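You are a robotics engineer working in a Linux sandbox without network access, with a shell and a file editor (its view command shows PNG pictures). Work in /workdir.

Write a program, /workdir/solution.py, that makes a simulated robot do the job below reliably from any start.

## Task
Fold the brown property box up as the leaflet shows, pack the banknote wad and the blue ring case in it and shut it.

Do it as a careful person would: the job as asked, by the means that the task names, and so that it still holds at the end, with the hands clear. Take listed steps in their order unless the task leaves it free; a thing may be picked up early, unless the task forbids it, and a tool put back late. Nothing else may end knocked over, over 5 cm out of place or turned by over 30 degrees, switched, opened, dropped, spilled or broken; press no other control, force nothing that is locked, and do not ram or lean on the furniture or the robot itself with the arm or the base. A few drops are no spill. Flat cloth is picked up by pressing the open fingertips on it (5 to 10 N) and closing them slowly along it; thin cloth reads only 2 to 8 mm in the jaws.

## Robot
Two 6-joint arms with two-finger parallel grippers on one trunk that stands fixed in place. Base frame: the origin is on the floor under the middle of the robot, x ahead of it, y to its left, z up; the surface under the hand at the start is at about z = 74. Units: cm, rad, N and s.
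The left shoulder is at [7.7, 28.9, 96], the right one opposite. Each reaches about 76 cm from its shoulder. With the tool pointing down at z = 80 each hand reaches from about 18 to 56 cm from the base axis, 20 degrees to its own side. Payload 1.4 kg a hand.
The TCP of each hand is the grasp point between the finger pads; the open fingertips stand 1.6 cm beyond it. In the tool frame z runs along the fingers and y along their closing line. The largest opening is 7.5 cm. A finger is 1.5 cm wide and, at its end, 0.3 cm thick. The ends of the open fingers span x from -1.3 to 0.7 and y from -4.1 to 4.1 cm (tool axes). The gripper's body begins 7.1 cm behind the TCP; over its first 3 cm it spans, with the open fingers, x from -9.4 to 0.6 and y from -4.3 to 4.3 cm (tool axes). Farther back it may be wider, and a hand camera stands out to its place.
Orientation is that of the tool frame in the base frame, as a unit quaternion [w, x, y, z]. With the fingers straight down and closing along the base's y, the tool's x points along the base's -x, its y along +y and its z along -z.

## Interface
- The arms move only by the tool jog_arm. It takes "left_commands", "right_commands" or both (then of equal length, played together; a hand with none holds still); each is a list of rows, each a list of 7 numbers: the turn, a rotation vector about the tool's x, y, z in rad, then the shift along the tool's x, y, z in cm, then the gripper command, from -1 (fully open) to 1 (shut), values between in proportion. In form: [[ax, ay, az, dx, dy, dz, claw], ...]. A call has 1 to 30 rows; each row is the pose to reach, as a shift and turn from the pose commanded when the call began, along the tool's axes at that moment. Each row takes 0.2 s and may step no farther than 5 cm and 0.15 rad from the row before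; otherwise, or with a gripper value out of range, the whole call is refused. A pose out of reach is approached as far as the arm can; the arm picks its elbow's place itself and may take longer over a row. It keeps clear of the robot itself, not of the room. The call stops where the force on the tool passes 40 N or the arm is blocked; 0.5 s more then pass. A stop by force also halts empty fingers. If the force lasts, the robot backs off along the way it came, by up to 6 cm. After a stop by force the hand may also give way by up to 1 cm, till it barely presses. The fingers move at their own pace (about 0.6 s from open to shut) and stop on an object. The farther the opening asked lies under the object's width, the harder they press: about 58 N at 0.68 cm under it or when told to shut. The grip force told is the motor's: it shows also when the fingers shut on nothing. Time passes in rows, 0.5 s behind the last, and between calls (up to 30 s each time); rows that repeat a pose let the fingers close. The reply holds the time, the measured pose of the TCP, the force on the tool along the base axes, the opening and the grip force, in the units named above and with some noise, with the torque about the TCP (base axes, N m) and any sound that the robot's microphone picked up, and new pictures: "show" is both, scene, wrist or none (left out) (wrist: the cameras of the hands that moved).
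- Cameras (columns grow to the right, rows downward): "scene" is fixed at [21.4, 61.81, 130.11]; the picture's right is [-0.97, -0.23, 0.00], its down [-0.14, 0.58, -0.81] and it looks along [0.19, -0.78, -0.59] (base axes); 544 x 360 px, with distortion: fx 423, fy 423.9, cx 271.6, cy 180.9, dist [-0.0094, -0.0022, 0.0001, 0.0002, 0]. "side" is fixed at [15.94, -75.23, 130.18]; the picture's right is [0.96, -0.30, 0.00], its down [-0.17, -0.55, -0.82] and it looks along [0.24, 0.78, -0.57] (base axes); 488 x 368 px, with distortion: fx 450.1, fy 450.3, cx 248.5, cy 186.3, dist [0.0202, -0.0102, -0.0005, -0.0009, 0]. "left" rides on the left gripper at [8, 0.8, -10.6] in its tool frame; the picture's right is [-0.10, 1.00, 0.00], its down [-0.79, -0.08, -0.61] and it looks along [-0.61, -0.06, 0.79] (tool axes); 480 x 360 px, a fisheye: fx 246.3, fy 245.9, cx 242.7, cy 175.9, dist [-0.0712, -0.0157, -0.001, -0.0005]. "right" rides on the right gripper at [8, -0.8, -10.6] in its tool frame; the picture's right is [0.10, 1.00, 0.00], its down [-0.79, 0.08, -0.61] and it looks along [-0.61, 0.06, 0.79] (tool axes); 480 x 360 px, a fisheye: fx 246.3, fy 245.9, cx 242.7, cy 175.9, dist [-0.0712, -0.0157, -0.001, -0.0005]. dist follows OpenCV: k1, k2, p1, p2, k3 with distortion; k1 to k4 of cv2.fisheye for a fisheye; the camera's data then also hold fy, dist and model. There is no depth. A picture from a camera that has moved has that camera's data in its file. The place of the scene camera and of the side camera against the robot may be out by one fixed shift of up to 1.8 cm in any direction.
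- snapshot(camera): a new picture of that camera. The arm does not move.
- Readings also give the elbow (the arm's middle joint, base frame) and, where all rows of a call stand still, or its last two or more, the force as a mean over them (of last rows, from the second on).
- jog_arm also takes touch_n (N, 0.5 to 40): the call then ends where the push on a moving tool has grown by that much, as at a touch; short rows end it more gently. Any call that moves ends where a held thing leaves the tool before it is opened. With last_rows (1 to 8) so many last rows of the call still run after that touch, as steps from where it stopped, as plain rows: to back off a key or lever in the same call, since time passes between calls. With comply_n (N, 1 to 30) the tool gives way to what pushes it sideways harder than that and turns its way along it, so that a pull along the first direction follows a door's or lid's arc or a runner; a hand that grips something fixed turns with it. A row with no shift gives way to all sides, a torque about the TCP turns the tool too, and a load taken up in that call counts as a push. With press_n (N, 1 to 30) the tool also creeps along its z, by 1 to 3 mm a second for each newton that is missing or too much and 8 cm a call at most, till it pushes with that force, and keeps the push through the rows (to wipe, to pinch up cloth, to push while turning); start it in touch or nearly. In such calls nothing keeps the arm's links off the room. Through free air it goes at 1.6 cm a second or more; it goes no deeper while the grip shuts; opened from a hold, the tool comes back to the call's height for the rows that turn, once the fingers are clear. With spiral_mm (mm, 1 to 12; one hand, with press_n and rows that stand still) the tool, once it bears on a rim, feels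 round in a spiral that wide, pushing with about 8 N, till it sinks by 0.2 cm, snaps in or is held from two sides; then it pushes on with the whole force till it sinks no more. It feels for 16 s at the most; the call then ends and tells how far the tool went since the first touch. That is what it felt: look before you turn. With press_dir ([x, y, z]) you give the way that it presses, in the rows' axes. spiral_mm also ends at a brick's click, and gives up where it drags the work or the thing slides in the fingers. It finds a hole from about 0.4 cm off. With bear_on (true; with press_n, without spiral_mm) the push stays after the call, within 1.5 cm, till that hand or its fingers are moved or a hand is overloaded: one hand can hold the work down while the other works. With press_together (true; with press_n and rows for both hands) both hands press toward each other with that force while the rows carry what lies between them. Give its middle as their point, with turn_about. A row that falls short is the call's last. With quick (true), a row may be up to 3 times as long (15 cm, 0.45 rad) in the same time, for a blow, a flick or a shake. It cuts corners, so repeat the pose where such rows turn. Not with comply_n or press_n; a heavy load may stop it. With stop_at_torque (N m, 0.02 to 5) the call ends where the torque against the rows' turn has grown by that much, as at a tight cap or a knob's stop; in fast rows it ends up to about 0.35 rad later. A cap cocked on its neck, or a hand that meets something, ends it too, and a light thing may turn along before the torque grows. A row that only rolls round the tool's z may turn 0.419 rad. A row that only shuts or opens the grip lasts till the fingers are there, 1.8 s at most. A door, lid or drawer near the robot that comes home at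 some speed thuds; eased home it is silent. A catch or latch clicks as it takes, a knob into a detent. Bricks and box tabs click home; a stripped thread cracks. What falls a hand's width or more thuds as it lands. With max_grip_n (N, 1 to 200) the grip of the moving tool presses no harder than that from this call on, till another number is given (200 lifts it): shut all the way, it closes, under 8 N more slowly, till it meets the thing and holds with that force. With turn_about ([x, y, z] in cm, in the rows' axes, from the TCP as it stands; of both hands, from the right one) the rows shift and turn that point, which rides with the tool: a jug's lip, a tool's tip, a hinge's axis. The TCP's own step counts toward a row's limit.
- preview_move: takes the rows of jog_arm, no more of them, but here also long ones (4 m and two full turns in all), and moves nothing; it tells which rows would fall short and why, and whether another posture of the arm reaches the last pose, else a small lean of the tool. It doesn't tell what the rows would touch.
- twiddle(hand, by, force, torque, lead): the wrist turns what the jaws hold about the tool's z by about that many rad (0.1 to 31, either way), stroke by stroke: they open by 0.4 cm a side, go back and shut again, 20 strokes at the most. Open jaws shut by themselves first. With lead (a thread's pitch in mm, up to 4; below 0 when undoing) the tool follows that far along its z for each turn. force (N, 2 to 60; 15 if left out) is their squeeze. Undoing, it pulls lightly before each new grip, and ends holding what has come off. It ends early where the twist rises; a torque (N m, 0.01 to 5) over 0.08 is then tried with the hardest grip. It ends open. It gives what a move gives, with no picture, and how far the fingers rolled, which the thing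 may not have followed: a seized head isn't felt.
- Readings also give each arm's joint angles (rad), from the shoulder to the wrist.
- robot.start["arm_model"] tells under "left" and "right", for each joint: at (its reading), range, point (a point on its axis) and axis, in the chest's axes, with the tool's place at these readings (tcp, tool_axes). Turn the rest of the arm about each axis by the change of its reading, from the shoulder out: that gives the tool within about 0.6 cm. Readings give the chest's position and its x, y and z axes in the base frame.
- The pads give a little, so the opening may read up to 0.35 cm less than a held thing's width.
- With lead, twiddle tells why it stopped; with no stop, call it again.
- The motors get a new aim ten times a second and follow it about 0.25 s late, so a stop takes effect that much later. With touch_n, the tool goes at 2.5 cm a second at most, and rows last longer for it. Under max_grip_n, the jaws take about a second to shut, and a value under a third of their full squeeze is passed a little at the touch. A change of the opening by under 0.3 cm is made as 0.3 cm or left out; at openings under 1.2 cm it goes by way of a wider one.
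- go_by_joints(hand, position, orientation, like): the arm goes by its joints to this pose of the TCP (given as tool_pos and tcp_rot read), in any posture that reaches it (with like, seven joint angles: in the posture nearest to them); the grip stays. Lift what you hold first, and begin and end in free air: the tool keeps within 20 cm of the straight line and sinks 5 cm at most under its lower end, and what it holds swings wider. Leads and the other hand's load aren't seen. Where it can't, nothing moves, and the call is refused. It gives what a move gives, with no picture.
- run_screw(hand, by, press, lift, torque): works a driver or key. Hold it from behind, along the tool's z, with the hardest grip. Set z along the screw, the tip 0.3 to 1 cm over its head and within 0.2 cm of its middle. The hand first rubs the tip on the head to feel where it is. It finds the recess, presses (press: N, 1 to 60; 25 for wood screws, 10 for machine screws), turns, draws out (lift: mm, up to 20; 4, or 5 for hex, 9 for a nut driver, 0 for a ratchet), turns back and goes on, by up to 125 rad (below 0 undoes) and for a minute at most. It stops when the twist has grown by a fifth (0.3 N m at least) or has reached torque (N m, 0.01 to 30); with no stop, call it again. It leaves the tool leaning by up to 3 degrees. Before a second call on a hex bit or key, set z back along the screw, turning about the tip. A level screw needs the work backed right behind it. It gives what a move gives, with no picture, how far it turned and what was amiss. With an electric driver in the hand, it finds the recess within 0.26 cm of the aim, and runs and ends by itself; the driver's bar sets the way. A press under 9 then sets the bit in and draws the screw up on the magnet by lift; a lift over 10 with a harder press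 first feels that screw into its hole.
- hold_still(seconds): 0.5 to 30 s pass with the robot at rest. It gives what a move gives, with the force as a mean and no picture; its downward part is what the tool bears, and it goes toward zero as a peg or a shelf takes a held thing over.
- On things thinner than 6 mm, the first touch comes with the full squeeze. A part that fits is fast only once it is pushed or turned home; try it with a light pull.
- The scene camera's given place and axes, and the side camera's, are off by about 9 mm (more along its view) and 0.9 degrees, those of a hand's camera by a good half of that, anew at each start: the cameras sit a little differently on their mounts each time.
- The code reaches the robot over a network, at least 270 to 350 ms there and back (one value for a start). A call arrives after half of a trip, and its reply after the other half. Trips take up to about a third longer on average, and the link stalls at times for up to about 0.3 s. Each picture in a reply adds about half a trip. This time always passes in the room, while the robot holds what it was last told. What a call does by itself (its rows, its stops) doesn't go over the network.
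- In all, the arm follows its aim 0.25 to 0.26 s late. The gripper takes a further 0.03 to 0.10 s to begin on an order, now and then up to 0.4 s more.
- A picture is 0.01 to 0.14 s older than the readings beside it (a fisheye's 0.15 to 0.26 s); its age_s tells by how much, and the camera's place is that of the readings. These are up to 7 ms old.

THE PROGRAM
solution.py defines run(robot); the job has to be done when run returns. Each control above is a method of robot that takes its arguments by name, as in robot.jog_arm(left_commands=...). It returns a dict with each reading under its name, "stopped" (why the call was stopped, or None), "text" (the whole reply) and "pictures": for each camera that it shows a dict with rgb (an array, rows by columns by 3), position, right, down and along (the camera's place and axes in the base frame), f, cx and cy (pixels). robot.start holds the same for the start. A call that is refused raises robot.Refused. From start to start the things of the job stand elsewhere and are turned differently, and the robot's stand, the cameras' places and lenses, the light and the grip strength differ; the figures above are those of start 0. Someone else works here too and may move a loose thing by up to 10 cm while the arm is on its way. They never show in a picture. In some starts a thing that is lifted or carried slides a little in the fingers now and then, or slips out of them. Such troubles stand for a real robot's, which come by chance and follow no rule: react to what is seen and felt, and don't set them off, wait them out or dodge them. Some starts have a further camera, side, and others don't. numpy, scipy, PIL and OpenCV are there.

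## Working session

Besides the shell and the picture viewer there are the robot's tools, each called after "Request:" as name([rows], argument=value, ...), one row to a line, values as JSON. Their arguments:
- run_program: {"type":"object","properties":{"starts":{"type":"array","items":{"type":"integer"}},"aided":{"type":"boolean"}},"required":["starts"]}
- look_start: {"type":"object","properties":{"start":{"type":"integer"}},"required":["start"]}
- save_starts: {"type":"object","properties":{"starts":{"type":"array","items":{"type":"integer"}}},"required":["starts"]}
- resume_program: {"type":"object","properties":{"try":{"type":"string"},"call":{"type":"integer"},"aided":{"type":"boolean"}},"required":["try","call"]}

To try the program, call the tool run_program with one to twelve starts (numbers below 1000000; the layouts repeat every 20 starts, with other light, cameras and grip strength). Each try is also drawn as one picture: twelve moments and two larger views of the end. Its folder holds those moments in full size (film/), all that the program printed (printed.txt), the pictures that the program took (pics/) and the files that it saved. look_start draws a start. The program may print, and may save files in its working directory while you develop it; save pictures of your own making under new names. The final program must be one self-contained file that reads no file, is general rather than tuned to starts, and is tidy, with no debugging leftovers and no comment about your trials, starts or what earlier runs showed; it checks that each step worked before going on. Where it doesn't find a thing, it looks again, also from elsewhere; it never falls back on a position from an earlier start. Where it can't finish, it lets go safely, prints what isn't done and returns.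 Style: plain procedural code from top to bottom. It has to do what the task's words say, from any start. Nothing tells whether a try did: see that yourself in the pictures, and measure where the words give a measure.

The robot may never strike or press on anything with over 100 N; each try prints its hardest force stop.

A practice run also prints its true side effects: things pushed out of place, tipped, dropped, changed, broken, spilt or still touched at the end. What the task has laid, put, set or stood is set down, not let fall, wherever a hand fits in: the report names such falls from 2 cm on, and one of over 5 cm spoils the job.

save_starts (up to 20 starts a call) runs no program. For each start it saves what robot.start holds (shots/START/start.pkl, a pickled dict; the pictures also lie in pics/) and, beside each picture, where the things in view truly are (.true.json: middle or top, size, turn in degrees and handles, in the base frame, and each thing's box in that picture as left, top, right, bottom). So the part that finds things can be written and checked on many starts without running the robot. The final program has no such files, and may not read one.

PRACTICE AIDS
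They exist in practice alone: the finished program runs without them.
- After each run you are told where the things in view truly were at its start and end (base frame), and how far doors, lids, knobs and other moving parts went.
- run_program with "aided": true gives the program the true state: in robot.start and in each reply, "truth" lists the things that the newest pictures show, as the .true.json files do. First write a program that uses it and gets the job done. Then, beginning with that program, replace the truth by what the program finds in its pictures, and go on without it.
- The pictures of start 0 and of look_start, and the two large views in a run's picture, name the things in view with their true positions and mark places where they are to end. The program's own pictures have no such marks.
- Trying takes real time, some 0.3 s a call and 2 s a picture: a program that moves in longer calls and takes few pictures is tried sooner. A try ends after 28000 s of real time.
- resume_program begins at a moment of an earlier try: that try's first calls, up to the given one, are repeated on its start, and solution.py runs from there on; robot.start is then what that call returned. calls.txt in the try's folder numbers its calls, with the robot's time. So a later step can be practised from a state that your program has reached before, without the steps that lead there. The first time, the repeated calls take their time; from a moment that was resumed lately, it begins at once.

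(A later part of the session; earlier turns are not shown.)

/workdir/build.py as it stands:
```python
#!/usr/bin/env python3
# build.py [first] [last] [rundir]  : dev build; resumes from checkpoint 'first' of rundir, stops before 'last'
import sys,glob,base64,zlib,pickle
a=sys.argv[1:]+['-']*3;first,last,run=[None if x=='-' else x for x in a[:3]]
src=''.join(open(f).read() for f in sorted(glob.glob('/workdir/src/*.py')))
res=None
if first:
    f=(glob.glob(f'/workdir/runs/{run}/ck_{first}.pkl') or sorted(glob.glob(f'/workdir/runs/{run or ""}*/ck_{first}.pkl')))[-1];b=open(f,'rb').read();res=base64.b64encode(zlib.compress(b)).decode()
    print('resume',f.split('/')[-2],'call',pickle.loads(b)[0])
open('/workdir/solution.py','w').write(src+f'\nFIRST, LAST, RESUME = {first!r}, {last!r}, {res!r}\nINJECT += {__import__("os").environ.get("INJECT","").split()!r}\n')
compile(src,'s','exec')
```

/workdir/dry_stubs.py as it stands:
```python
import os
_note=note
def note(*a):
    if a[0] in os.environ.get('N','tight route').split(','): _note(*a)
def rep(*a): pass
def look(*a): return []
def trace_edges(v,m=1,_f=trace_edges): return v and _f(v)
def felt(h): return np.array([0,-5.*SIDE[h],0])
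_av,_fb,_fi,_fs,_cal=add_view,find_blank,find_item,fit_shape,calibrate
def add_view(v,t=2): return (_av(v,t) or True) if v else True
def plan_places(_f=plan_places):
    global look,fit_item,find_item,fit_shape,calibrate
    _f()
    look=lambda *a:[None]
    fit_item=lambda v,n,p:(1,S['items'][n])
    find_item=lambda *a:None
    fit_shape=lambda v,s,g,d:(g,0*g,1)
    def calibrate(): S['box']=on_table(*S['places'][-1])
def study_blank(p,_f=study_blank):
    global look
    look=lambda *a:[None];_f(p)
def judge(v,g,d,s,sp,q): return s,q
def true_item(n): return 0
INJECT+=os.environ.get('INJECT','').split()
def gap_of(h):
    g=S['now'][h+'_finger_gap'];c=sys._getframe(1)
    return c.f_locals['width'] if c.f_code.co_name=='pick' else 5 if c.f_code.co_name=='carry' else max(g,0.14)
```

```bash
cd /workdir && sed -i "s/else 5 if c.f_code.co_name=='carry' else/else 5 if c.f_code.co_name=='carry' else 0.8 if c.f_code.co_name=='rock_wall' else/" dry_stubs.py; export OMP_NUM_THREADS=1 OPENBLAS_NUM_THREADS=1; ./build.py >/dev/null; ./dry.py 47,55 2>&1 | tail -12 | cut -c1-200; ./final.py; cat src/a_arm.py
```

```text
room*10,arm,slab,table,hand,box,things
== 47 moves,rows [311, 2866]
The box is folded, packed and shut.
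== 55 moves,rows [303, 2853]
The box is folded, packed and shut.
unused [] twice set()
block_shape undefined set() unused {'angles'}
lines 2023 long []
"""Folds a roll-end mailer box, packs the banknote wad and the ring case in it and shuts it.

Lengths are in cm. The box frame has its origin under the middle of the box's floor, with u (x) toward
the lid, v (y) to the left and z up.
"""
import re
from itertools import product

import cv2
import numpy as np
from scipy.ndimage import distance_transform_edt, map_coordinates
from scipy.optimize import least_squares
from scipy.spatial.distance import cdist
from scipy.spatial.transform import Rotation

EX, EY, EZ = np.eye(3)
HANDS = ('left', 'right')
SIDE = {'left': 1.0, 'right': -1.0}
OTHER = {'left': 'right', 'right': 'left'}
TABLE = 74.0

# All that is known of the robot and the box; filled in by begin().
S = {}


class Failed(Exception):
    """A step could not be done."""


# ---------------------------------------------------------------- geometry

def unit(v):
    v = np.asarray(v, float)
    return v / (np.linalg.norm(v, axis=-1, keepdims=True) + 1e-12)


def rot(v):
    return cv2.Rodrigues(np.asarray(v, float))[0]


def rotvec(R):
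    return Rotation.from_matrix(R).as_rotvec()


def turn(axis, deg):
    return rot(np.asarray(axis, float) * np.radians(deg))


def frame(R=np.eye(3), p=(0, 0, 0)):
    T = np.eye(4)
    T[:3, :3] = R
    T[:3, 3] = p
    return T


def inv(T):
    return frame(T[:3, :3].T, -T[:3, :3].T @ T[:3, 3])


def apply(T, P):
    return np.asarray(P, float) @ T[:3, :3].T + T[:3, 3]


def hinge(point, axis, rad):
    R = rot(np.asarray(axis, float) * rad)
    return frame(R, np.asarray(point, float) - R @ np.asarray(point, float))


def between(A, B, s):
    D = inv(A) @ B
    return A @ frame(rot(s * rotvec(D[:3, :3])), s * D[:3, 3])


def apart(A, B):
    return np.linalg.norm(A[:3, 3] - B[:3, 3])


def nudge(x):
    """A small motion given as three angles in degrees and a shift."""
    return frame(rot(np.radians(x[:3])), x[3:6])


def on_table(x, y, deg):
    return frame(turn(EZ, deg), [x, y, TABLE])


def place_of(T):
    return np.array([T[0, 3], T[1, 3], np.degrees(np.arctan2(T[1, 0], T[0, 0]))])


def corners(xs, ys, zs):
    return np.array([(x, y, z) for x in xs for y in ys for z in zs], float)


# ---------------------------------------------------------------- arms

LIVE = [0, 1, 3, 4, 5, 6]  # the joints that can move
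TIP = 1.6  # from the TCP to the fingertips
OPEN = 7.5
# Sections of a finger: tool z, tool x of its flared edge, thickness.
FINGER = [(1.6, -0.5, 0.3), (0.3, -1.3, 0.52), (-1.5, -2.5, 0.95), (-4.5, -5.5, 2.15), (-6.3, -9.4, 2.35)]


# Balls round the left hand (tool frame and radius), by which the robot keeps it off itself.
BALLS = np.array([[8.76, 0.86, -11.8, 1.33], [4.51, 0.3, -13.75, 0.8], [-0.8, 3, -7.6, 1.1], [-0.8, -3, -7.6, 1.1],
                  [-8.7, 3.3, -7.8, 0.8], [-8.7, -3.3, -7.8, 0.8], [-4.06, 0, -13.1, 2.55], [-1.8, 0, -4.4, 1.9],
                  [-0.2, 0, -0.9, 0.9], [-4.46, 0, -17.3, 3.5]])
SHELF = np.array([[-20, -60, 79.8], [16.7, 60, 86.1]])  # the plate that carries the arms


def load_arm(start, h):
    m = start['arm_model'][h]
    chest = np.array(start['chest position'])
    axes = Rotation.from_matrix(np.array(m['tool_axes']).T).as_matrix()
    return dict(at=np.array(m['at'])[LIVE], range=np.array(m['range'])[LIVE], axis=unit(m['axis'])[LIVE],
                point=np.array(m['point'])[LIVE] + chest, tool=frame(axes, np.array(m['tcp']) + chest))


def chain(h, q):
    """The TCP's pose, its Jacobian and a point on each joint's axis."""
    arm = S['arm'][h]
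    T = np.eye(4)
    points, axes = np.empty((6, 3)), np.empty((6, 3))
    for i in range(6):
        points[i], axes[i] = apply(T, arm['point'][i]), T[:3, :3] @ arm['axis'][i]
        T = T @ hinge(arm['point'][i], arm['axis'][i], q[i] - arm['at'][i])
    T = T @ arm['tool']
    return T, np.vstack([np.cross(axes, T[:3, 3] - points).T, axes.T]), points


def fk(h, q):
    return chain(h, q)[0]


def ik(h, T, q=None):
    """Joint angles for a TCP pose, and whether they reach it."""
    arm = S['arm'][h]
    if q is None:
        wrist = apply(T, [-4.4, 0, -16.6]) - arm['point'][0]
        bearing = np.arctan2(wrist[1], wrist[0])
        local = rot(-bearing * EZ) @ T[:3, :3]
        n = np.cross(local[:, 2], EY)
        roll = np.arctan2(local[:, 1] @ n, -local[:, 0] @ n)
        q = [-SIDE[h] * bearing, 0.8, 1.4, 0.7, 1.57, -SIDE[h] * roll]
    q = np.array(q, float)
    for _ in range(40):
        F, J, _ = chain(h, q)
        error = np.r_[T[:3, 3] - F[:3, 3], 20 * rotvec(T[:3, :3] @ F[:3, :3].T)]
        if np.linalg.norm(error) < 2e-3:
            return q, True
        J[3:] *= 20
        step = np.linalg.solve(J.T @ J + 0.05 * np.eye(6), J.T @ error)
        q += step * min(1.0, 0.4 / np.abs(step).max())
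        q[2] = max(q[2], 0.02)
    return q, False


def hand_pieces(h, gap):
    """The hand as convex pieces in the tool frame: fingers, body, motor, camera."""
    pieces = []
    for s in (1, -1):
        cuts = [corners((x, 0.6), (s * gap / 2, s * (gap / 2 + t)), (z,)) for z, x, t in FINGER]
        pieces += [np.vstack(pair) for pair in zip(cuts, cuts[1:])]
    return pieces + [corners((-9.4, 0.6), (-4.5, 4.5), (-10.1, -6.3)), corners((-7.6, -1.2), (-3.2, 3.2), (-20, -10.1)),
                     corners((7, 10.5), SIDE[h] * 0.8 + np.array([-1.6, 1.6]), (-13.5, -10))]


def balls(h, q):
    """Centres and radii of balls round the hand (the first nine), the wrist and the forearm."""
    T, J, P = chain(h, q)
    axis = J[3:, 4] * np.sign(J[3:, 4] @ (P[4] - P[3]))
    centres = np.vstack([apply(T, BALLS[:, :3] * [1, SIDE[h], 1]), P[4] + 3 * axis, P[4] - axis, P[3],
                         0.75 * P[3] + 0.25 * P[2], (P[3] + P[2]) / 2])
    return centres, np.r_[BALLS[:, 3], 3.7, 3.6, 5, 3.5, 3.5]


def off_block(P, low, high):
    """Distances of points from a block."""
    return np.linalg.norm(np.maximum(0, np.maximum(low - P, P - high)), axis=-1)


def off_hand(h, gap, P):
    """Distances of points (tool frame) from the hand."""
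    zs, flares, thicknesses = np.array(FINGER[::-1]).T
    x, y, z = P[:, 0], np.abs(P[:, 1]) - gap / 2, np.clip(P[:, 2], zs[0], zs[-1])
    across = np.maximum(0.7 * (np.interp(z, zs, flares) - x), x - 0.6)
    through = np.maximum(-y, y - np.interp(z, zs, thicknesses))
    fingers = np.linalg.norm(np.maximum(0, [across, through, np.abs(P[:, 2] - z)]), axis=0)
    return np.min([fingers] + [off_block(P, piece.min(0), piece.max(0)) for piece in hand_pieces(h, gap)[-3:]], axis=0)


def hand_points(h, gap):
    """Points along the edges of the hand's pieces, in the tool frame."""
    return np.vstack([np.linspace(piece[i], piece[i + step], 2 + int(np.linalg.norm(piece[i + step] - piece[i]) / 2))
                      for piece in hand_pieces(h, gap) for step in (1, 2, 4) for i in range(8) if not i & step])
```

```bash
cd /workdir && grep -n "truth\|TRUTH\|open(\|pickle\|note(\|rep(" solution.py; cat src/c_see.py
```

```text
# ---------------------------------------------------------------- the box

CARD = 0.15
DEEP, WIDE, HIGH = 4.86, 8.58, 5.0  # half depth, half width and height of the box
EAR, WING = 8.35, 7.8  # v of the creases of the ears and the lid's wings
LID = 9.47


def both_halves(half):
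    return half + [(u, -v) for u, v in half[::-1] if v]


def list_panels():
    """name: (parent, point on the crease, its axis, outline), all on the flat blank."""
    panels = {
        'floor': (None, (DEEP, 0), EY, both_halves([(-DEEP, WIDE), (DEEP, WIDE)])),
        'front': ('floor', (-DEEP, 0), EY, both_halves([(-8.8, 0), (-9.1, 0.7), (-9.86, 1), (-9.86, EAR), (-DEEP, EAR)])),
        'back': ('floor', (DEEP, 0), -EY, both_halves([(DEEP, EAR), (9.86, EAR)])),
        'lid': ('back', (9.86, 0), -EY, both_halves([(9.86, WING), (19.33, WING)])),
        'tuck': ('lid', (19.33, 0), -EY, both_halves([(19.33, 7.35), (22.2, 7.35), (22.9, 7.15), (23.6, 6.5), (23.85, 5.7)]))}
    ear = [(5.1, EAR), (5.1, 12.4), (5.5, 12.8), (8.1, 12.8), (9.65, 10.2), (9.65, EAR)]
    wing = [(10.1, WING), (10.2, 8.5), (10.9, 9.75), (12.4, 11.05), (14.1, 12.0), (17.38, 12.0), (18.93, WING)]
    for h in HANDS:
        s = SIDE[h]
        for name, parent, v, outline in [
                ('outer', 'floor', WIDE, [(-4.9, WIDE), (-4.9, 13.58), (4.9, 13.58), (4.9, WIDE)]),
                ('top', h + ' outer', 13.58, [(-4.62, 13.58), (-4.62, 14.05), (4.62, 14.05), (4.62, 13.58)]),
                ('inner', h + ' top', 14.05, [(-4.62, 14.05), (-4.33, 18.85), (4.33, 18.85), (4.62, 14.05)]),
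                ('front ear', 'front', EAR, [(-u, v) for u, v in ear[::-1]]),
                ('back ear', 'back', EAR, ear),
                ('wing', 'lid', WING, wing)]:
            panels[f'{h} {name}'] = (parent, (0, s * v), s * EX, [(a, s * b) for a, b in outline[::int(s)]])
    return {name: (parent, np.r_[point, CARD], axis, np.c_[outline, np.full(len(outline), CARD / 2)])
            for name, (parent, point, axis, outline) in panels.items()}


PANELS = list_panels()


def panel_poses(fold):
    poses = {None: np.eye(4)}
    for name, (parent, point, axis, _) in PANELS.items():
        poses[name] = poses[parent] @ hinge(point, axis, np.radians(fold[name]))
    return poses


def rim(outline, spacing=0.4):
    """Points along a closed outline that runs clockwise, and the way it runs there."""
    points, ways = [], []
    for a, b in zip(outline, np.roll(outline, -1, 0)):
        length = np.linalg.norm(b - a)
        if length > 1:
            for s in np.linspace(0.3, length - 0.3, int(length / spacing)):
                points.append(a + s * (b - a) / length)
                ways.append((b - a) / length)
    return np.array(points).reshape(-1, 3), np.array(ways).reshape(-1, 3)


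def blank_rim():
    """The rim of the flat blank, where bare table lies beside it."""
    outlines = [panel[3] for panel in PANELS.values()]
    points, ways = (np.vstack(part) for part in zip(*map(rim, outlines)))
    free = [all(cv2.pointPolygonTest(o[:, :2].astype(np.float32), (u, v), False) < 0 for o in outlines)
            for u, v, _ in points + 0.5 * np.cross(EZ, ways)]
    return points[free] + CARD / 2 * EZ, ways[free]


BLANK_RIM = blank_rim()


# ---------------------------------------------------------------- pictures

def given_pose(picture):
    axes = np.array([picture['right'], picture['down'], picture['along']]).T
    return frame(Rotation.from_matrix(axes).as_matrix(), picture['position'])


def camera_pose(view, error=None, slip=None):
    name = view['name']
    slip = nudge((slip or S['slip'])[name])
    if name not in HANDS:
        return view['given'] @ slip
    return true_pose(name, view['joints'][name], error) @ S['mount'][name] @ slip


def project(view, T, P):
    """Pixels of the points P in a camera at T; far off the picture for points it cannot see."""
    x, y, z = np.moveaxis((np.asarray(P, float) - T[:3, 3]) @ T[:3, :3], -1, 0)
    k = view['dist']
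    r = np.hypot(x, y) + 1e-12
    angle = np.arctan2(r, z)
    if view['fisheye']:
        t2 = np.minimum(angle, 1.25) ** 2
        d = angle * (1 + t2 * (k[0] + t2 * (k[1] + t2 * (k[2] + t2 * k[3]))))
    else:
        d = np.tan(np.minimum(angle, 1.4))
        r2 = np.minimum(d * d, 1.0)
        d = d * (1 + r2 * (k[0] + r2 * (k[1] + r2 * k[4])))
    return np.stack([d * x / r, d * y / r], -1) * view['focal'] + view['centre']


def sample(image, pixels, order=1):
    return map_coordinates(image, [pixels[..., 1], pixels[..., 0]], order=order)


def make_view(name, picture):
    """A picture with its lens, the robot's posture, its hue (higher on card than on wood) and where that is warm."""
    rgb = cv2.GaussianBlur(np.asarray(picture['rgb'], np.float32), (0, 0), 0.7)
    red, green, blue = np.moveaxis(rgb, -1, 0)
    hue = (green - blue / 2) / (np.abs(red - blue / 2) + 3)
    warm = (red - blue > 25) & (red - blue > 0.17 * red)
    return dict(name=name, given=given_pose(picture), fisheye=picture.get('model') == 'fisheye',
                dist=np.r_[picture.get('dist', []), np.zeros(5)], centre=np.array([picture['cx'], picture['cy']]),
                focal=np.array([picture['f'], picture.get('fy', picture['f'])]),
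                joints={h: joints(h) for h in HANDS}, gaps={h: gap_of(h) for h in HANDS}, rgb=rgb, hue=hue,
                wood=np.percentile(np.r_[hue[warm & (hue > 0.4)], 0.6], 40),
                warm=cv2.erode(warm.astype(np.uint8), np.ones((3, 3))))


def look(*names):
    return [make_view(name, S['robot'].snapshot(camera=name)['pictures'][name]) for name in names]


def unhidden(view):
    """1 where neither hand nor arm can be in the picture."""
    T = camera_pose(view)
    mask = np.ones(view['hue'].shape, np.uint8)
    for h in HANDS:
        pose, points = true_pose(h, view['joints'][h]), apply(stand(h, S['error'][h]), chain(h, view['joints'][h])[2])
        pieces = [apply(pose, piece) for piece in hand_pieces(h, view['gaps'][h])]
        if h == view['name']:
            pieces = pieces[:-2]
        else:
            ball = corners(*[(-3.2, 3.2)] * 3)
            pieces += [np.vstack([a + ball, b + ball]) for a, b in zip(points[1:4], points[2:5])]
            pieces.append(apply(pose, corners((-1, 8), (-1, 1), (-15, -12))))
        for piece in pieces:
            pixels = project(view, T, piece)
            if ((piece - T[:3, 3]) @ T[:3, 2]).min() > 0.5:
                cv2.fillConvexPoly(mask, cv2.convexHull(pixels.round().astype(np.int32)), 0)
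    return cv2.erode(mask, np.ones((7, 7)))


def plan_view(view, image, origin, size, pitch, z=TABLE):
    """The image laid on a level plane; rows run along y, columns along x."""
    x, y = np.meshgrid(origin[0] + pitch * np.arange(size[0]), origin[1] + pitch * np.arange(size[1]))
    pixels = project(view, camera_pose(view), np.stack([x, y, np.full(x.shape, z)], -1))
    return cv2.remap(image.astype(np.float32), pixels.astype(np.float32), None, cv2.INTER_LINEAR)


# ---------------------------------------------------------------- the flat blank, which also calibrates the arms

AREA = ((0.0, -70.0), (200, 280), 0.5)  # origin, size and pitch of the map on which things are sought
SURVEY = [(30, 20, 5, 0), (37, 22, 30, 5), (37, 34, 25, -15), (34, 13, 20, 0)]  # x, y, pitch and yaw of the hands


def usable(view):
    """1 where the picture may show wood or card."""
    red, _, blue = np.moveaxis(view['rgb'], -1, 0)
    return cv2.erode(((red > 35) & (red > blue + 10) | (red > 200)).astype(np.uint8), np.ones((5, 5))) * unhidden(view)


def card_map(view):
    """A map of the table whose sum over any area is the length of that area's rim at which wood gives way to card."""
    hue = plan_view(view, view['hue'], *AREA)
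    valid = (plan_view(view, usable(view), *AREA) > 0.99) & (hue > 0.4)
    valid = cv2.erode(valid.astype(np.uint8), np.ones((5, 5)))
    slope = np.array(np.gradient(cv2.GaussianBlur(np.clip(hue, 0.4, 1), (0, 0), 1.5)))
    dy, dx = slope / np.hypot(np.hypot(*slope), 0.015) * valid
    return -np.gradient(dy, axis=0) - np.gradient(dx, axis=1)


def match_blank(cards, angles, near=None):
    """How well (up to 1) the blank's rim fits these maps, which may disagree a little, and at what place (x, y, degrees)."""
    (x0, y0), _, pitch = AREA
    best = (-np.inf, None)
    for angle in angles:
        shape = np.zeros((121, 121), np.float32)
        for panel in PANELS.values():
            cv2.fillPoly(shape, [((panel[3] @ turn(EZ, angle).T)[:, :2] / pitch + 60).round().astype(np.int32)], 1)
        shape /= np.hypot(*np.gradient(shape)).sum()
        scores = [cv2.filter2D(card, -1, shape, borderType=cv2.BORDER_CONSTANT) for card in cards]
        score = np.mean([0.9 * cv2.dilate(one, np.ones((11, 11))) + 0.1 * one for one in scores], axis=0)
        y, x = np.indices(score.shape) * pitch + np.array([y0, x0])[:, None, None]
        if near is not None:
            score[np.hypot(x - near[0], y - near[1]) > 12] = -np.inf
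        k = np.unravel_index(score.argmax(), score.shape)
        if score[k] > best[0]:
            best = (score[k], np.array([x[k], y[k], angle]))
    return best


def rim_edges(view, T, mask, span):
    """For the rim's points: the nearby step from card to wood, the normal in the picture, whether one is found."""
    points, ways = BLANK_RIM
    pixels = project(view, T, points)
    along = unit(project(view, T, points + 0.01 * ways) - pixels)
    normals = np.c_[along[:, 1], -along[:, 0]]
    steps = np.arange(-span - 2, span + 2.1, 0.5)
    lines = pixels[:, None] + steps[None, :, None] * normals[:, None]
    hue = sample(view['hue'], lines)
    drop = (hue[:, :-4] - hue[:, 4:]) * sample(mask, lines, 0)[:, 2:-2]
    i, k = np.arange(len(points)), drop[:, 1:-1].argmax(1) + 1
    before, peak, after = drop[i, k - 1], drop[i, k], drop[i, k + 1]
    found = (peak > 0.03) & (before > 0) & (after > 0) & (hue[i, k + 4] > 0.35)
    shift = steps[k + 2] + 0.25 * np.clip((after - before) / (2 * peak - before - after + 1e-9), -1, 1)
    return pixels + shift[:, None] * normals, normals, found


def fit_blank(view, T, spans):
    """The camera's pose in the blank's frame, with its weights, or None where the rim is not seen well."""
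    mask = usable(view)
    for span in spans:
        edges, normals, found = rim_edges(view, T, mask, span)
        if found.sum() < 60:
            return None

        def misfit(x):
            off = ((project(view, T @ nudge(x), BLANK_RIM[0][found]) - edges[found]) * normals[found]).sum(1)
            return np.r_[off, 0.1 * x]
        fit = least_squares(misfit, np.zeros(6), loss='cauchy', f_scale=span / 5, max_nfev=20)
        T = T @ nudge(fit.x)
    close = np.abs(fit.fun[:-6]) < 1.0
    if close.sum() < 60 or close.mean() < 0.7:
        return None
    spread = 1.5 * np.linalg.inv(fit.jac.T @ fit.jac) + np.diag([0.1] * 3 + [0.05] * 3) ** 2
    return T, np.linalg.cholesky(np.linalg.inv(spread)).T


def note_fingertips(view):
    """Finds the open fingertips, dark against the brightest background that the hand's camera has had."""
    h = view['name']
    bright = S['bright'][h] = np.maximum(S['bright'].get(h, 0), view['rgb'][..., 0])
    S['tips'][h] = []
    for s in (1, -1):
        point = np.array([0.6, s * 3.9, 1.52])
        x, y = project(view, S['mount'][h], point).round().astype(int)
        patch = cv2.resize(bright[y - 28:y + 28, x - 28:x + 28], None, fx=4, fy=4, interpolation=cv2.INTER_LINEAR)
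        dark, light = np.percentile(patch, [2, 70])
        count, labels = cv2.connectedComponents((patch < (dark + light) / 2).astype(np.uint8))
        rows, columns = np.nonzero(labels == np.bincount(labels[-1], minlength=2)[1:].argmax() + 1)
        if count > 1 and dark < 0.65 * light and rows.min() > 8 and np.ptp(columns[rows < rows.min() + 20]) < 48:
            apex = np.array([columns[rows < rows.min() + 6].mean(), rows.min()])
            S['tips'][h].append((point, (apex + 0.5) / 4 - 0.5 + [x - 28, y - 28]))


def calibrate():
    """Fits the arms' errors, the cameras' mounts and the blank's places to all the views of the flat blank."""
    names = list(S['slip'])
    lens = {view['name']: view for view in S['views']}
    spread = np.concatenate([[0.5, 0.6, 0.7, 2.5, 2.5, 2.5, 0.5, 0.5, 0.3, 1, 1, 0.5]] * 2
                            + [[0.35] * 6 if name in HANDS else [0.7] * 3 + [1.2] * 3 for name in names])

    def unpack(x):
        errors, slips, places = np.split(x, [24, len(spread)])
        return dict(zip(HANDS, errors.reshape(2, 12))), dict(zip(names, slips.reshape(-1, 6))), list(places.reshape(-1, 3))

    def misfit(x):
        error, slip, places = unpack(x)
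        parts = [0.7 * x[:len(spread)] / spread]
        for view in S['views']:
            D = inv(on_table(*places[view['place']]) @ view['fit']) @ camera_pose(view, error, slip)
            parts.append(view['weights'] @ np.r_[np.degrees(cv2.Rodrigues(D[:3, :3])[0][:, 0]), D[:3, 3]])
        for h in sorted(set(S['tips']) & set(lens)):
            parts += [(project(lens[h], S['mount'][h] @ nudge(slip[h]), point) - pixel) / 0.7 for point, pixel in S['tips'][h]]
        return np.concatenate(parts)
    x = np.concatenate([S['error'][h] for h in HANDS] + [S['slip'][name] for name in names] + S['places'])
    fit = least_squares(misfit, x, loss='soft_l1', f_scale=2, max_nfev=20, ftol=1e-3)
    postures = {h: posture(h, S['want'][h], joints(h))[0] for h in HANDS}
    S['error'], S['slip'], S['places'] = unpack(fit.x)
    S['box'] = on_table(*S['places'][-1])
    for h in HANDS:
        S['want'][h] = waypoint(true_pose(h, postures[h]), S['want'][h][2])
    note('calibrate', len(S['views']), np.sqrt(np.mean(fit.fun ** 2)), S['places'][-1], {h: len(t) for h, t in S['tips'].items()})


def add_view(view, tolerance=2.0):
    """Fits the flat blank in a view and keeps the result for calibrate(). Farther off than the tolerance, it has moved."""
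    place = S['places'][-1]
    spans = np.maximum(3, (1.0 if view['name'] in HANDS else 0.5) * np.array([24, 16, 10, 6, 4, 3]))
    if view['name'] in HANDS and view['gaps'][view['name']] > OPEN - 0.1:
        note_fingertips(view)
    fit = tolerance <= 2 and fit_blank(view, inv(on_table(*place)) @ camera_pose(view), spans)
    if not fit:
        rough = match_blank([card_map(view)], place[2] + np.arange(-36, 37, 3), place)[1]
        fit = fit_blank(view, inv(on_table(*rough)) @ camera_pose(view), spans)
    if not fit:
        return False
    seen = camera_pose(view) @ inv(fit[0])
    if abs(seen[2, 3] - TABLE) > 3.5:
        return False
    if np.linalg.norm(place_of(inv(seen) @ on_table(*place)) * [1, 1, 0.25]) > tolerance:
        note('BLANK MOVED', place, place_of(seen))
        S['places'].append(place_of(seen))
        S['box'] = on_table(*place_of(seen))
    kept = {key: value for key, value in view.items() if key not in ('rgb', 'hue', 'warm')}
    S['views'].append(dict(kept, fit=fit[0], weights=fit[1], place=len(S['places']) - 1))
    return True


def survey(k):
    """Pictures of the table from all cameras, with the hands at the k-th place to look from."""
    x, y, pitch, yaw = SURVEY[k]
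    points = {h: at([x, SIDE[h] * y, TABLE + 22], grip(h, 'near', 0, pitch, yaw), OPEN, base=np.eye(4)) for h in HANDS}
    if 'leaflet' in S:
        for h in HANDS:
            travel(h, points[h], rest=2)
    else:
        swing({h: [points[h]] for h in HANDS}, rest=2)
    return look(*S['slip'])


def find_blank():
    """Looks over the table from several places until the blank is found. Gives the views."""
    views = [make_view(name, picture) for name, picture in S['now']['pictures'].items()] + survey(0)
    for k in range(1, len(SURVEY)):
        views += survey(k)
        score, place = match_blank([card_map(view) for view in views], range(-180, 180, 5))
        note('blank', score, place)
        S['places'], S['views'] = [place], []
        if score > 0.2 and sum([add_view(view, 9) for view in views]) >= 3:
            calibrate()
            return views
    raise Failed('the flat box was not found')


def study_blank(poses):
    """Views the flat blank from several poses of each hand and calibrates on them."""
    for h in HANDS:
        mirror = np.array([1, SIDE[h], 1])
        travel(OTHER[h], home(OTHER[h]))
        for p, z, x in poses:
            point = at(p * mirror, aim(z * mirror, x * mirror), OPEN, base=frame(p=S['box'][:3, 3]))
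            if roomy(h, point):
                travel(h, point, rest=2)
                add_view(look(h)[0])
    calibrate()
```

```bash
cd /workdir && cat src/c_track.py src/c_u_items.py
```

```text
# ---------------------------------------------------------------- fitting things to the edges in pictures

BINS = 8  # directions of edges that are told apart
VIEWS = [(0.45, -0.6, -0.65), (0.25, -0.4, -0.9), (0.3, -0.85, -0.45)]  # ways in which the left hand looks at the box
UNKNOWN = 40  # the doubt, in degrees, about a crease that may stand anywhere
RANGES = dict(floor=(0, 100), front=(0, 100), back=(0, 105), lid=(-15, 95), tuck=(-10, 120),
              outer=(0, 92), top=(-5, 95), inner=(-5, 120), ear=(-20, 125), wing=(-30, 175))


def make_shape(outlines, build):
    """A thing of flat faces. Its edge points are weights of its corners, which build(angles) gives."""
    flat = np.vstack(outlines)
    eye = np.eye(len(flat))
    faces = np.split(np.arange(len(flat)), np.cumsum([len(outline) for outline in outlines])[:-1])
    rows = [(eye[a] + (i + 0.5) / count * (eye[b] - eye[a]), eye[b] - eye[a], k)
            for k, face in enumerate(faces) for a, b in zip(face, np.roll(face, -1))
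            for count in [int(np.linalg.norm(flat[b] - flat[a]) / 0.5)] for i in range(count)]
    points, ways, owners = map(np.array, zip(*rows))
    return dict(build=build, faces=faces, points=points, ways=ways, owners=owners, seams=np.zeros(len(rows), bool))


def pruned(shape, keep):
    return dict(shape, **{key: shape[key][keep] for key in ('points', 'ways', 'owners', 'seams')})


def box_corners(angles):
    poses = panel_poses(dict(zip(PANELS, angles)))
    return np.vstack([apply(poses[name], panel[3]) for name, panel in PANELS.items()])


def box_shape():
    """Each crease is kept once, as a seam of the panel that turns about it."""
    panels = list(PANELS.values())
    shape = make_shape([panel[3] for panel in panels], box_corners)
    flat = box_corners(np.zeros(len(panels)))
    keep = np.ones(len(shape['owners']), bool)
    for i, (point, way) in enumerate(zip(shape['points'] @ flat, unit(shape['ways'] @ flat))):
        beside = (point + 0.1 * np.cross(EZ, way))[:2]
        for k, panel in enumerate(panels):
            if cv2.pointPolygonTest(panel[3][:, :2].astype(np.float32), tuple(beside), False) > 0:
                shape['seams'][i], keep[i] = True, k < shape['owners'][i]
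    hulls = [face[cv2.convexHull(flat[face, :2].astype(np.float32), returnPoints=False)[:, 0]] for face in shape['faces']]
    return pruned(dict(shape, faces=hulls), keep)


def block_shape(length, width, height):
    """A block on the table, less its corners, which may be rounded."""
    block = corners((-length / 2, length / 2), (-width / 2, width / 2), (0, height))
    outlines = [block[face] for face in ([1, 3, 7, 5], [0, 1, 3, 2], [4, 5, 7, 6], [0, 1, 5, 4], [2, 3, 7, 6])]
    shape = make_shape(outlines, lambda angles: np.vstack(outlines))
    return pruned(shape, cdist((shape['points'] @ np.vstack(outlines))[:, :2], block[:, :2]).min(1) > 0.5)


BOX = box_shape()


def trace_edges(view, mask=1):
    """Adds to a view, for each direction, the nearest edge to every pixel and a reward for lying close to it."""
    shades = np.log(view['rgb'] + 25)
    slopes = np.array([cv2.Sobel(shades, cv2.CV_32F, *order) for order in ((1, 0), (0, 1))]) * 1000 / 8
    dx, dy = np.take_along_axis(slopes, np.hypot(*slopes).argmax(-1)[None, ..., None], -1)[..., 0]
    free = unhidden(view) * mask
    edges = cv2.Canny(dx.astype(np.int16), dy.astype(np.int16), 22, 40, L2gradient=True) * free > 0
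    direction = np.arctan2(dx, -dy)
    reach = 4.0 if view['name'] in HANDS else 2.0
    rewards, nearest = [], []
    for k in range(BINS):
        askew = np.abs(np.sin(direction - k * np.pi / BINS)) > 0.33
        distance, index = distance_transform_edt(~edges | askew, return_indices=True)
        close = np.exp(-0.5 * (distance / reach) ** 2).astype(np.float32)
        rewards.append((close - 0.8 * cv2.blur(close, (41, 41)) - 0.15) * free)
        nearest.append(index[::-1].transpose(1, 2, 0))
    return dict(view, free=free, rewards=np.array(rewards), nearest=np.array(nearest), pose=camera_pose(view))


def cells(view, pixels):
    """Rows and columns of pixels, and whether they lie on the picture."""
    rounded = pixels.round().astype(int)
    kept = np.clip(rounded, 0, np.array(view['free'].shape[::-1]) - 1)
    return kept[..., 1], kept[..., 0], (kept == rounded).all(-1)


def placed(shape, state):
    """A thing's corners. Its state is x, y and turn on the table, then its angles."""
    return apply(on_table(*state[:3]), shape['build'](state[3:]))


def sight(view, T, shape, state):
    """The edge points that a camera at T sees: their numbers, pixels, normals and direction bins."""
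    rays = placed(shape, state) - T[:3, 3]
    points = shape['points'] @ rays
    seen = ~shape['seams'] | (np.abs(state.take(3 + shape['owners'], mode='clip')) > 40)
    for face in shape['faces']:
        sides = np.cross(rays[face], rays[np.roll(face, -1)])
        normal = unit(sides.sum(0))
        facing = np.sign(rays[face[0]] @ normal)
        seen &= (facing * points @ sides.T < 0).any(1) | (facing * (points - rays[face[0]]) @ normal < 0.12)
    pixels = project(view, T, points + T[:3, 3])
    rows, columns, inside = cells(view, pixels)
    seen = np.flatnonzero(seen & inside & (view['free'][rows, columns] > 0) & (unit(points) @ T[:3, 2] > 0.5))
    along = unit(project(view, T, points[seen] + T[:3, 3] + 0.001 * shape['ways'][seen] @ rays) - pixels[seen])
    bins = np.round(np.arctan2(along[:, 1], along[:, 0]) * BINS / np.pi).astype(int) % BINS
    return seen, pixels[seen], along[:, ::-1] * [1, -1], bins


def rewards(views, shape, state, shifts=np.zeros((1, 3))):
    """How well a thing lies on the edges of the views, for each shift of it."""
    total, points = np.zeros(len(shifts)), shape['points'] @ placed(shape, state)
    for view in views:
        seen, _, _, bins = sight(view, view['pose'], shape, state)
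        rows, columns, inside = cells(view, project(view, view['pose'], points[seen] + shifts[:, None]))
        total += (view['rewards'][bins, rows, columns] * inside).sum(1)
    return total


def changes(doubt, step):
    count = int(min(90, 2.5 * doubt) / step)
    return step * np.arange(-count, count + 1)


def best_place(views, shape, guess, doubt, state):
    """The state moved to that place round the guess which fits best."""
    shifts = corners(changes(doubt[0], 0.4), changes(doubt[1], 0.4), (0,))
    turns = changes(doubt[2], 2.5 if shape is BOX else 7.5)
    scores = np.array([rewards(views, shape, np.r_[guess[:3] + a * EZ, state[3:]], shifts) - (a / doubt[2]) ** 2 for a in turns])
    k, i = np.unravel_index((scores - ((shifts / doubt[0]) ** 2).sum(1)).argmax(), scores.shape)
    return np.r_[guess[:3] + turns[k] * EZ + shifts[i], state[3:]]


def best_folds(views, guess, doubt, state):
    """Turns each doubtful crease of the box to where it fits best. Gives the score and the state."""
    for i in 3 + np.flatnonzero(doubt[3:] > 4):
        angles = np.clip(guess[i] + changes(doubt[i], max(2.5, doubt[i] / 10)), *RANGES[list(PANELS)[i - 3].split()[-1]])
        trials = [np.r_[state[:i], a, state[i + 1:]] for a in np.unique(angles)]
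        scores = [rewards(views, BOX, trial)[0] - (((trial - guess) / doubt) ** 2).sum() for trial in trials]
        state = trials[np.argmax(scores)]
    return max(scores), state


def search(views, shape, guess, doubt):
    """A rough fit."""
    state = guess
    for _ in range(2):
        state = best_place(views, shape, guess, doubt, state)
        if not (doubt[3:] > 4).any():
            break
        starts = np.unique([np.where(doubt == UNKNOWN, angle, state) for angle in (state, 0, 35, 70, 90)], axis=0)
        state = max((best_folds(views, guess, doubt, start) for start in starts), key=lambda fit: fit[0])[1]
    return state


def fit_shape(views, shape, guess, doubt):
    """The state that fits the views best, how sure each part of it is, and the share of edges found."""
    count = len(guess)
    x = np.r_[search(views, shape, guess, doubt), np.zeros(6 * len(views))]
    prior = np.r_[guess, np.zeros(6 * len(views))]
    trust = np.diag(np.r_[doubt, ([0.2] * 3 + [0.08] * 3) * len(views)] ** -2.0)

    def cameras(x):
        return [view['pose'] @ nudge(slip) for view, slip in zip(views, x[count:].reshape(-1, 6))]
    for scale in (4, 3, 2, 1.5, 1.5):
        pairs = []
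        for view, T in zip(views, cameras(x)):
            seen, pixels, normals, bins = sight(view, T, shape, x[:count])
            rows, columns, _ = cells(view, pixels)
            pairs.append((shape['points'][seen], view['nearest'][bins, rows, columns], normals))

        def offsets(x):
            block = placed(shape, x[:count])
            return np.vstack([project(view, T, points @ block) - edges
                              for view, T, (points, edges, _) in zip(views, cameras(x), pairs)])
        normals, off = np.vstack([pair[2] for pair in pairs]), offsets(x)
        J = np.array([((offsets(x + 0.01 * e) - off) * normals).sum(1) / 0.01 for e in np.eye(len(x))])
        distance = np.linalg.norm(off, axis=1)
        weighted = J * 0.15 / (1 + (distance / (1.5 * scale)) ** 2) ** 2
        spread = np.linalg.inv(weighted @ J.T + trust)
        x = x - spread @ (weighted @ (off * normals).sum(1) + trust @ (x - prior))
    return x[:count], np.sqrt(np.diag(spread))[:count], (distance < 2.5).sum() / (len(distance) + 10)


def box_state():
    return np.r_[place_of(S['box']), [S['fold'][name] for name in PANELS]]


def viewpoint(h, k):
    """The k-th place from which a hand's camera has the box in view."""
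    way = unit(np.multiply(VIEWS[k], [1, SIDE[h], 1]))
    p = S['box'][:3, 3] + [2, 0, 4] - 16 * way
    return at([max(p[0], 29), p[1], p[2]], aim(way, [-1, -0.4 * SIDE[h], 0]), OPEN, base=np.eye(4))


def see_box(free, folds=None, moved=0.6, least=0.0):
    """Measures the box's place and folds, looking with the free hands from place after place until it is sure.
    folds gives the expected angle of each crease that was worked on, and how far that may be off;
    least is a share of the box's edges that has to be seen in any case."""
    guess, doubt = box_state(), np.r_[moved, moved, 4 * moved, [3.5 if abs(S['fold'][name]) > 10 else 1.2 for name in PANELS]]
    doubt[3] = 0.3
    changed = [3 + list(PANELS).index(name) for name in folds or {}]
    for i, expected in zip(changed, (folds or {}).values()):
        guess[i], doubt[i] = expected
    S['fold'], views = dict(zip(PANELS, guess[3:])), []
    for k in range(len(VIEWS)):
        for h in free:
            travel(h, viewpoint(h, k), rest=2)
        views += [trace_edges(view) for view in look(*(free if k else S['slip']))]
        if UNKNOWN in doubt and not k:
            continue
        state, spread, share = fit_shape(views, BOX, guess, doubt)
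        state, share = judge(views, guess, doubt, state, spread, share)  # dev
        if share < max(least, 0.72 - 0.06 * k):
            doubt[:3] = np.maximum(doubt[:3], [4.5, 4.5, 12])
        elif UNKNOWN in doubt or (spread[changed] < 5 + 2 * k).all():
            S['box'], S['fold'] = on_table(*state[:3]), dict(zip(PANELS, state[3:]))
            return
    raise Failed('the box was lost from view')


# ---------------------------------------------------------------- the things to pack, and the leaflet

WAD, CASE = 'banknote wad', 'ring case'
ITEMS = {WAD: (5.2, 6.6, 1.8), CASE: (4.6, 4.6, 2.4)}
SHAPES = {name: block_shape(*size) for name, size in ITEMS.items()}


def beside_box(view):
    """1 where the picture shows neither the robot nor the box."""
    mask = unhidden(view)
    pixels = project(view, camera_pose(view), placed(BOX, box_state()))
    for face in BOX['faces']:
        cv2.fillConvexPoly(mask, pixels[face].round().astype(np.int32), 0)
    return mask


def map_points(mask):
    (x0, y0), _, pitch = AREA
    return np.argwhere(mask)[:, ::-1] * pitch + [x0, y0]


def coloured(view, name):
    """Where a picture has an item's colour: blue, or much paler than the wood."""
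    red, green, blue = np.moveaxis(view['rgb'], -1, 0)
    bluish = blue > 1.15 * red + 5
    return bluish if name == CASE else (view['hue'] > view['wood'] + 0.13) & (green > 25) & ~bluish


def find_leaflet(views):
    """Notes the part of the table that the leaflet stands on or hides: a large white area behind the box."""
    votes = np.zeros((2,) + AREA[1][::-1], np.float32)
    for view in views:
        red, green, blue = np.moveaxis(view['rgb'], -1, 0)
        free = beside_box(view)
        white = coloured(view, WAD) & (blue > 0.75 * red) & (green > 0.8 * np.average(green, weights=view['warm'] + 1e-6))
        sheet = (plan_view(view, white * free, *AREA, TABLE + 0.5) > 0.5).astype(np.uint8)
        outlines, sheet = cv2.findContours(sheet, cv2.RETR_EXTERNAL, cv2.CHAIN_APPROX_SIMPLE)[0], 0 * sheet
        for outline in outlines:
            if cv2.contourArea(outline) * AREA[2] ** 2 > 80:
                cv2.fillConvexPoly(sheet, cv2.convexHull(outline), 1)
        votes += [sheet, plan_view(view, view['warm'] * free, *AREA, TABLE + 0.5) * (1 - sheet)]
    points = map_points(cv2.morphologyEx((votes[0] > votes[1]).astype(np.uint8), cv2.MORPH_OPEN, np.ones((9, 9))))
    S['leaflet'] = np.vstack([points[points[:, 0] > S['box'][0, 3] + 10], [200, 0]])


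def off_leaflet(P):
    return cdist(np.atleast_2d(P)[:, :2], S['leaflet']).min()


def patches(views, name):
    """Places where a patch of an item's colour and size lies on the wood, each with how clearly (up to 1)."""
    votes = np.zeros((3,) + AREA[1][::-1], np.float32)
    for view in views:
        tinted, free = coloured(view, name), beside_box(view)
        votes += [plan_view(view, image * free, *AREA, TABLE + ITEMS[name][2]) for image in (tinted, view['warm'] * ~tinted, 1)]
    radius = AREA[2] * np.hypot(*np.mgrid[-15:16, -15:16])
    disc, ring = ([cv2.filter2D(vote, -1, kernel / kernel.sum()) for vote in votes]
                  for kernel in (radius < 2.3, abs(radius - 6) < 1))
    score = disc[0] / (disc[2] + 0.3) * (ring[1] / (ring[2] + 0.1)) ** 2
    peaks = (score == cv2.dilate(score, np.ones((17, 17)))) & (score > 0.15)
    found = sorted(zip(map_points(peaks), score[peaks]), key=lambda patch: -patch[1])
    return [(p, clear) for p, clear in found if 18 < p[0] < 72 and off_leaflet(p) > 1.5][:3]


def fit_item(views, name, near):
    """How well an item's edges and colour are seen near a point or a place (about 1 at best), and its place."""
    place, _, share = fit_shape(views, SHAPES[name], np.r_[near, 0][:3], np.array([0.8, 0.8, 90 if len(near) < 3 else 10]))
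    top = apply(on_table(*place), corners(*[np.linspace(-1.8, 1.8, 5)] * 2, ITEMS[name][2:]))
    tint = max(sample(coloured(view, name) * view['free'], project(view, view['pose'], top), 0).mean() for view in views)
    note('item', name, near, place, share, tint, item_error(name, place))
    return share + 0.2 * tint, place


def find_item(name, views=()):
    """Seeks an item on the table: in the views given, then from one place after another."""
    views = [trace_edges(view) for view in views]
    for k in range(len(SURVEY) + 1):
        if k:
            views = views[-2:] + [trace_edges(view) for view in sorted(survey(k - 1), key=lambda view: view['name'] in HANDS)]
        for near, clear in patches(views, name):
            score, place = fit_item(views, name, near)
            if score + 0.4 * clear > 1.1 - 0.02 * k:
                S['items'][name] = place
                return
    raise Failed(f'the {name} was not found')


def mouth(view):
    """1 where the picture shows the inside of the open box."""
    pixels = project(view, camera_pose(view), apply(S['box'], corners((-DEEP, DEEP), (-WING, WING), (HIGH,))))
    return cv2.fillConvexPoly(np.zeros(view['hue'].shape, np.uint8), cv2.convexHull(pixels.round().astype(np.int32)), 1)


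def find_dropped(name):
    """Seeks an item that slipped from the fingers: in the box, where it may stay, and then on the table."""
    if all(map(rolled, HANDS)):
        for h in HANDS:
            travel(h, viewpoint(h, 1), rest=2)
        views = [trace_edges(view, mouth(view)) for view in look(*S['slip'])]
        score, place = max((fit_item(views, name, apply(S['box'], v * EY)[:2]) for v in (-3.5, 0, 3.5)), key=lambda fit: fit[0])
        if score > 0.85:
            S['packed'][name] = place_of(inv(S['box']) @ on_table(*place))
            return
    find_item(name)


def obstacles():
    """Points on the box as it stands."""
    poses = panel_poses(S['fold'])
    return np.vstack([apply(S['box'] @ poses[name], np.vstack([outline, rim(outline, 1.5)[0], outline.mean(0)]))
                      for name, (_, _, _, outline) in PANELS.items()])


def surroundings():
    """Points on the items that lie on the table, and on the leaflet, which leans back."""
    foot = S['leaflet'][np.unique(S['leaflet'][:, 1], return_index=True)[1][::4]]
    return np.vstack([np.c_[foot + [0.4 * z, 0], np.full(len(foot), TABLE + z)] for z in range(0, 30, 4)]
                     + [placed(SHAPES[name], place) for name, place in S['items'].items()])
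```

```bash
cd /workdir && cp -r src old/src_080 && cp solution.py old/solution_080.py && python3 -c "import ast;ast.parse(open('solution.py').read())" && tail -5 solution.py
```

```text
            try:
                clear_hands()
                break
            except (Failed, robot.Refused) as trouble:
                print(f'Trying to clear the hands: {trouble}.')
```

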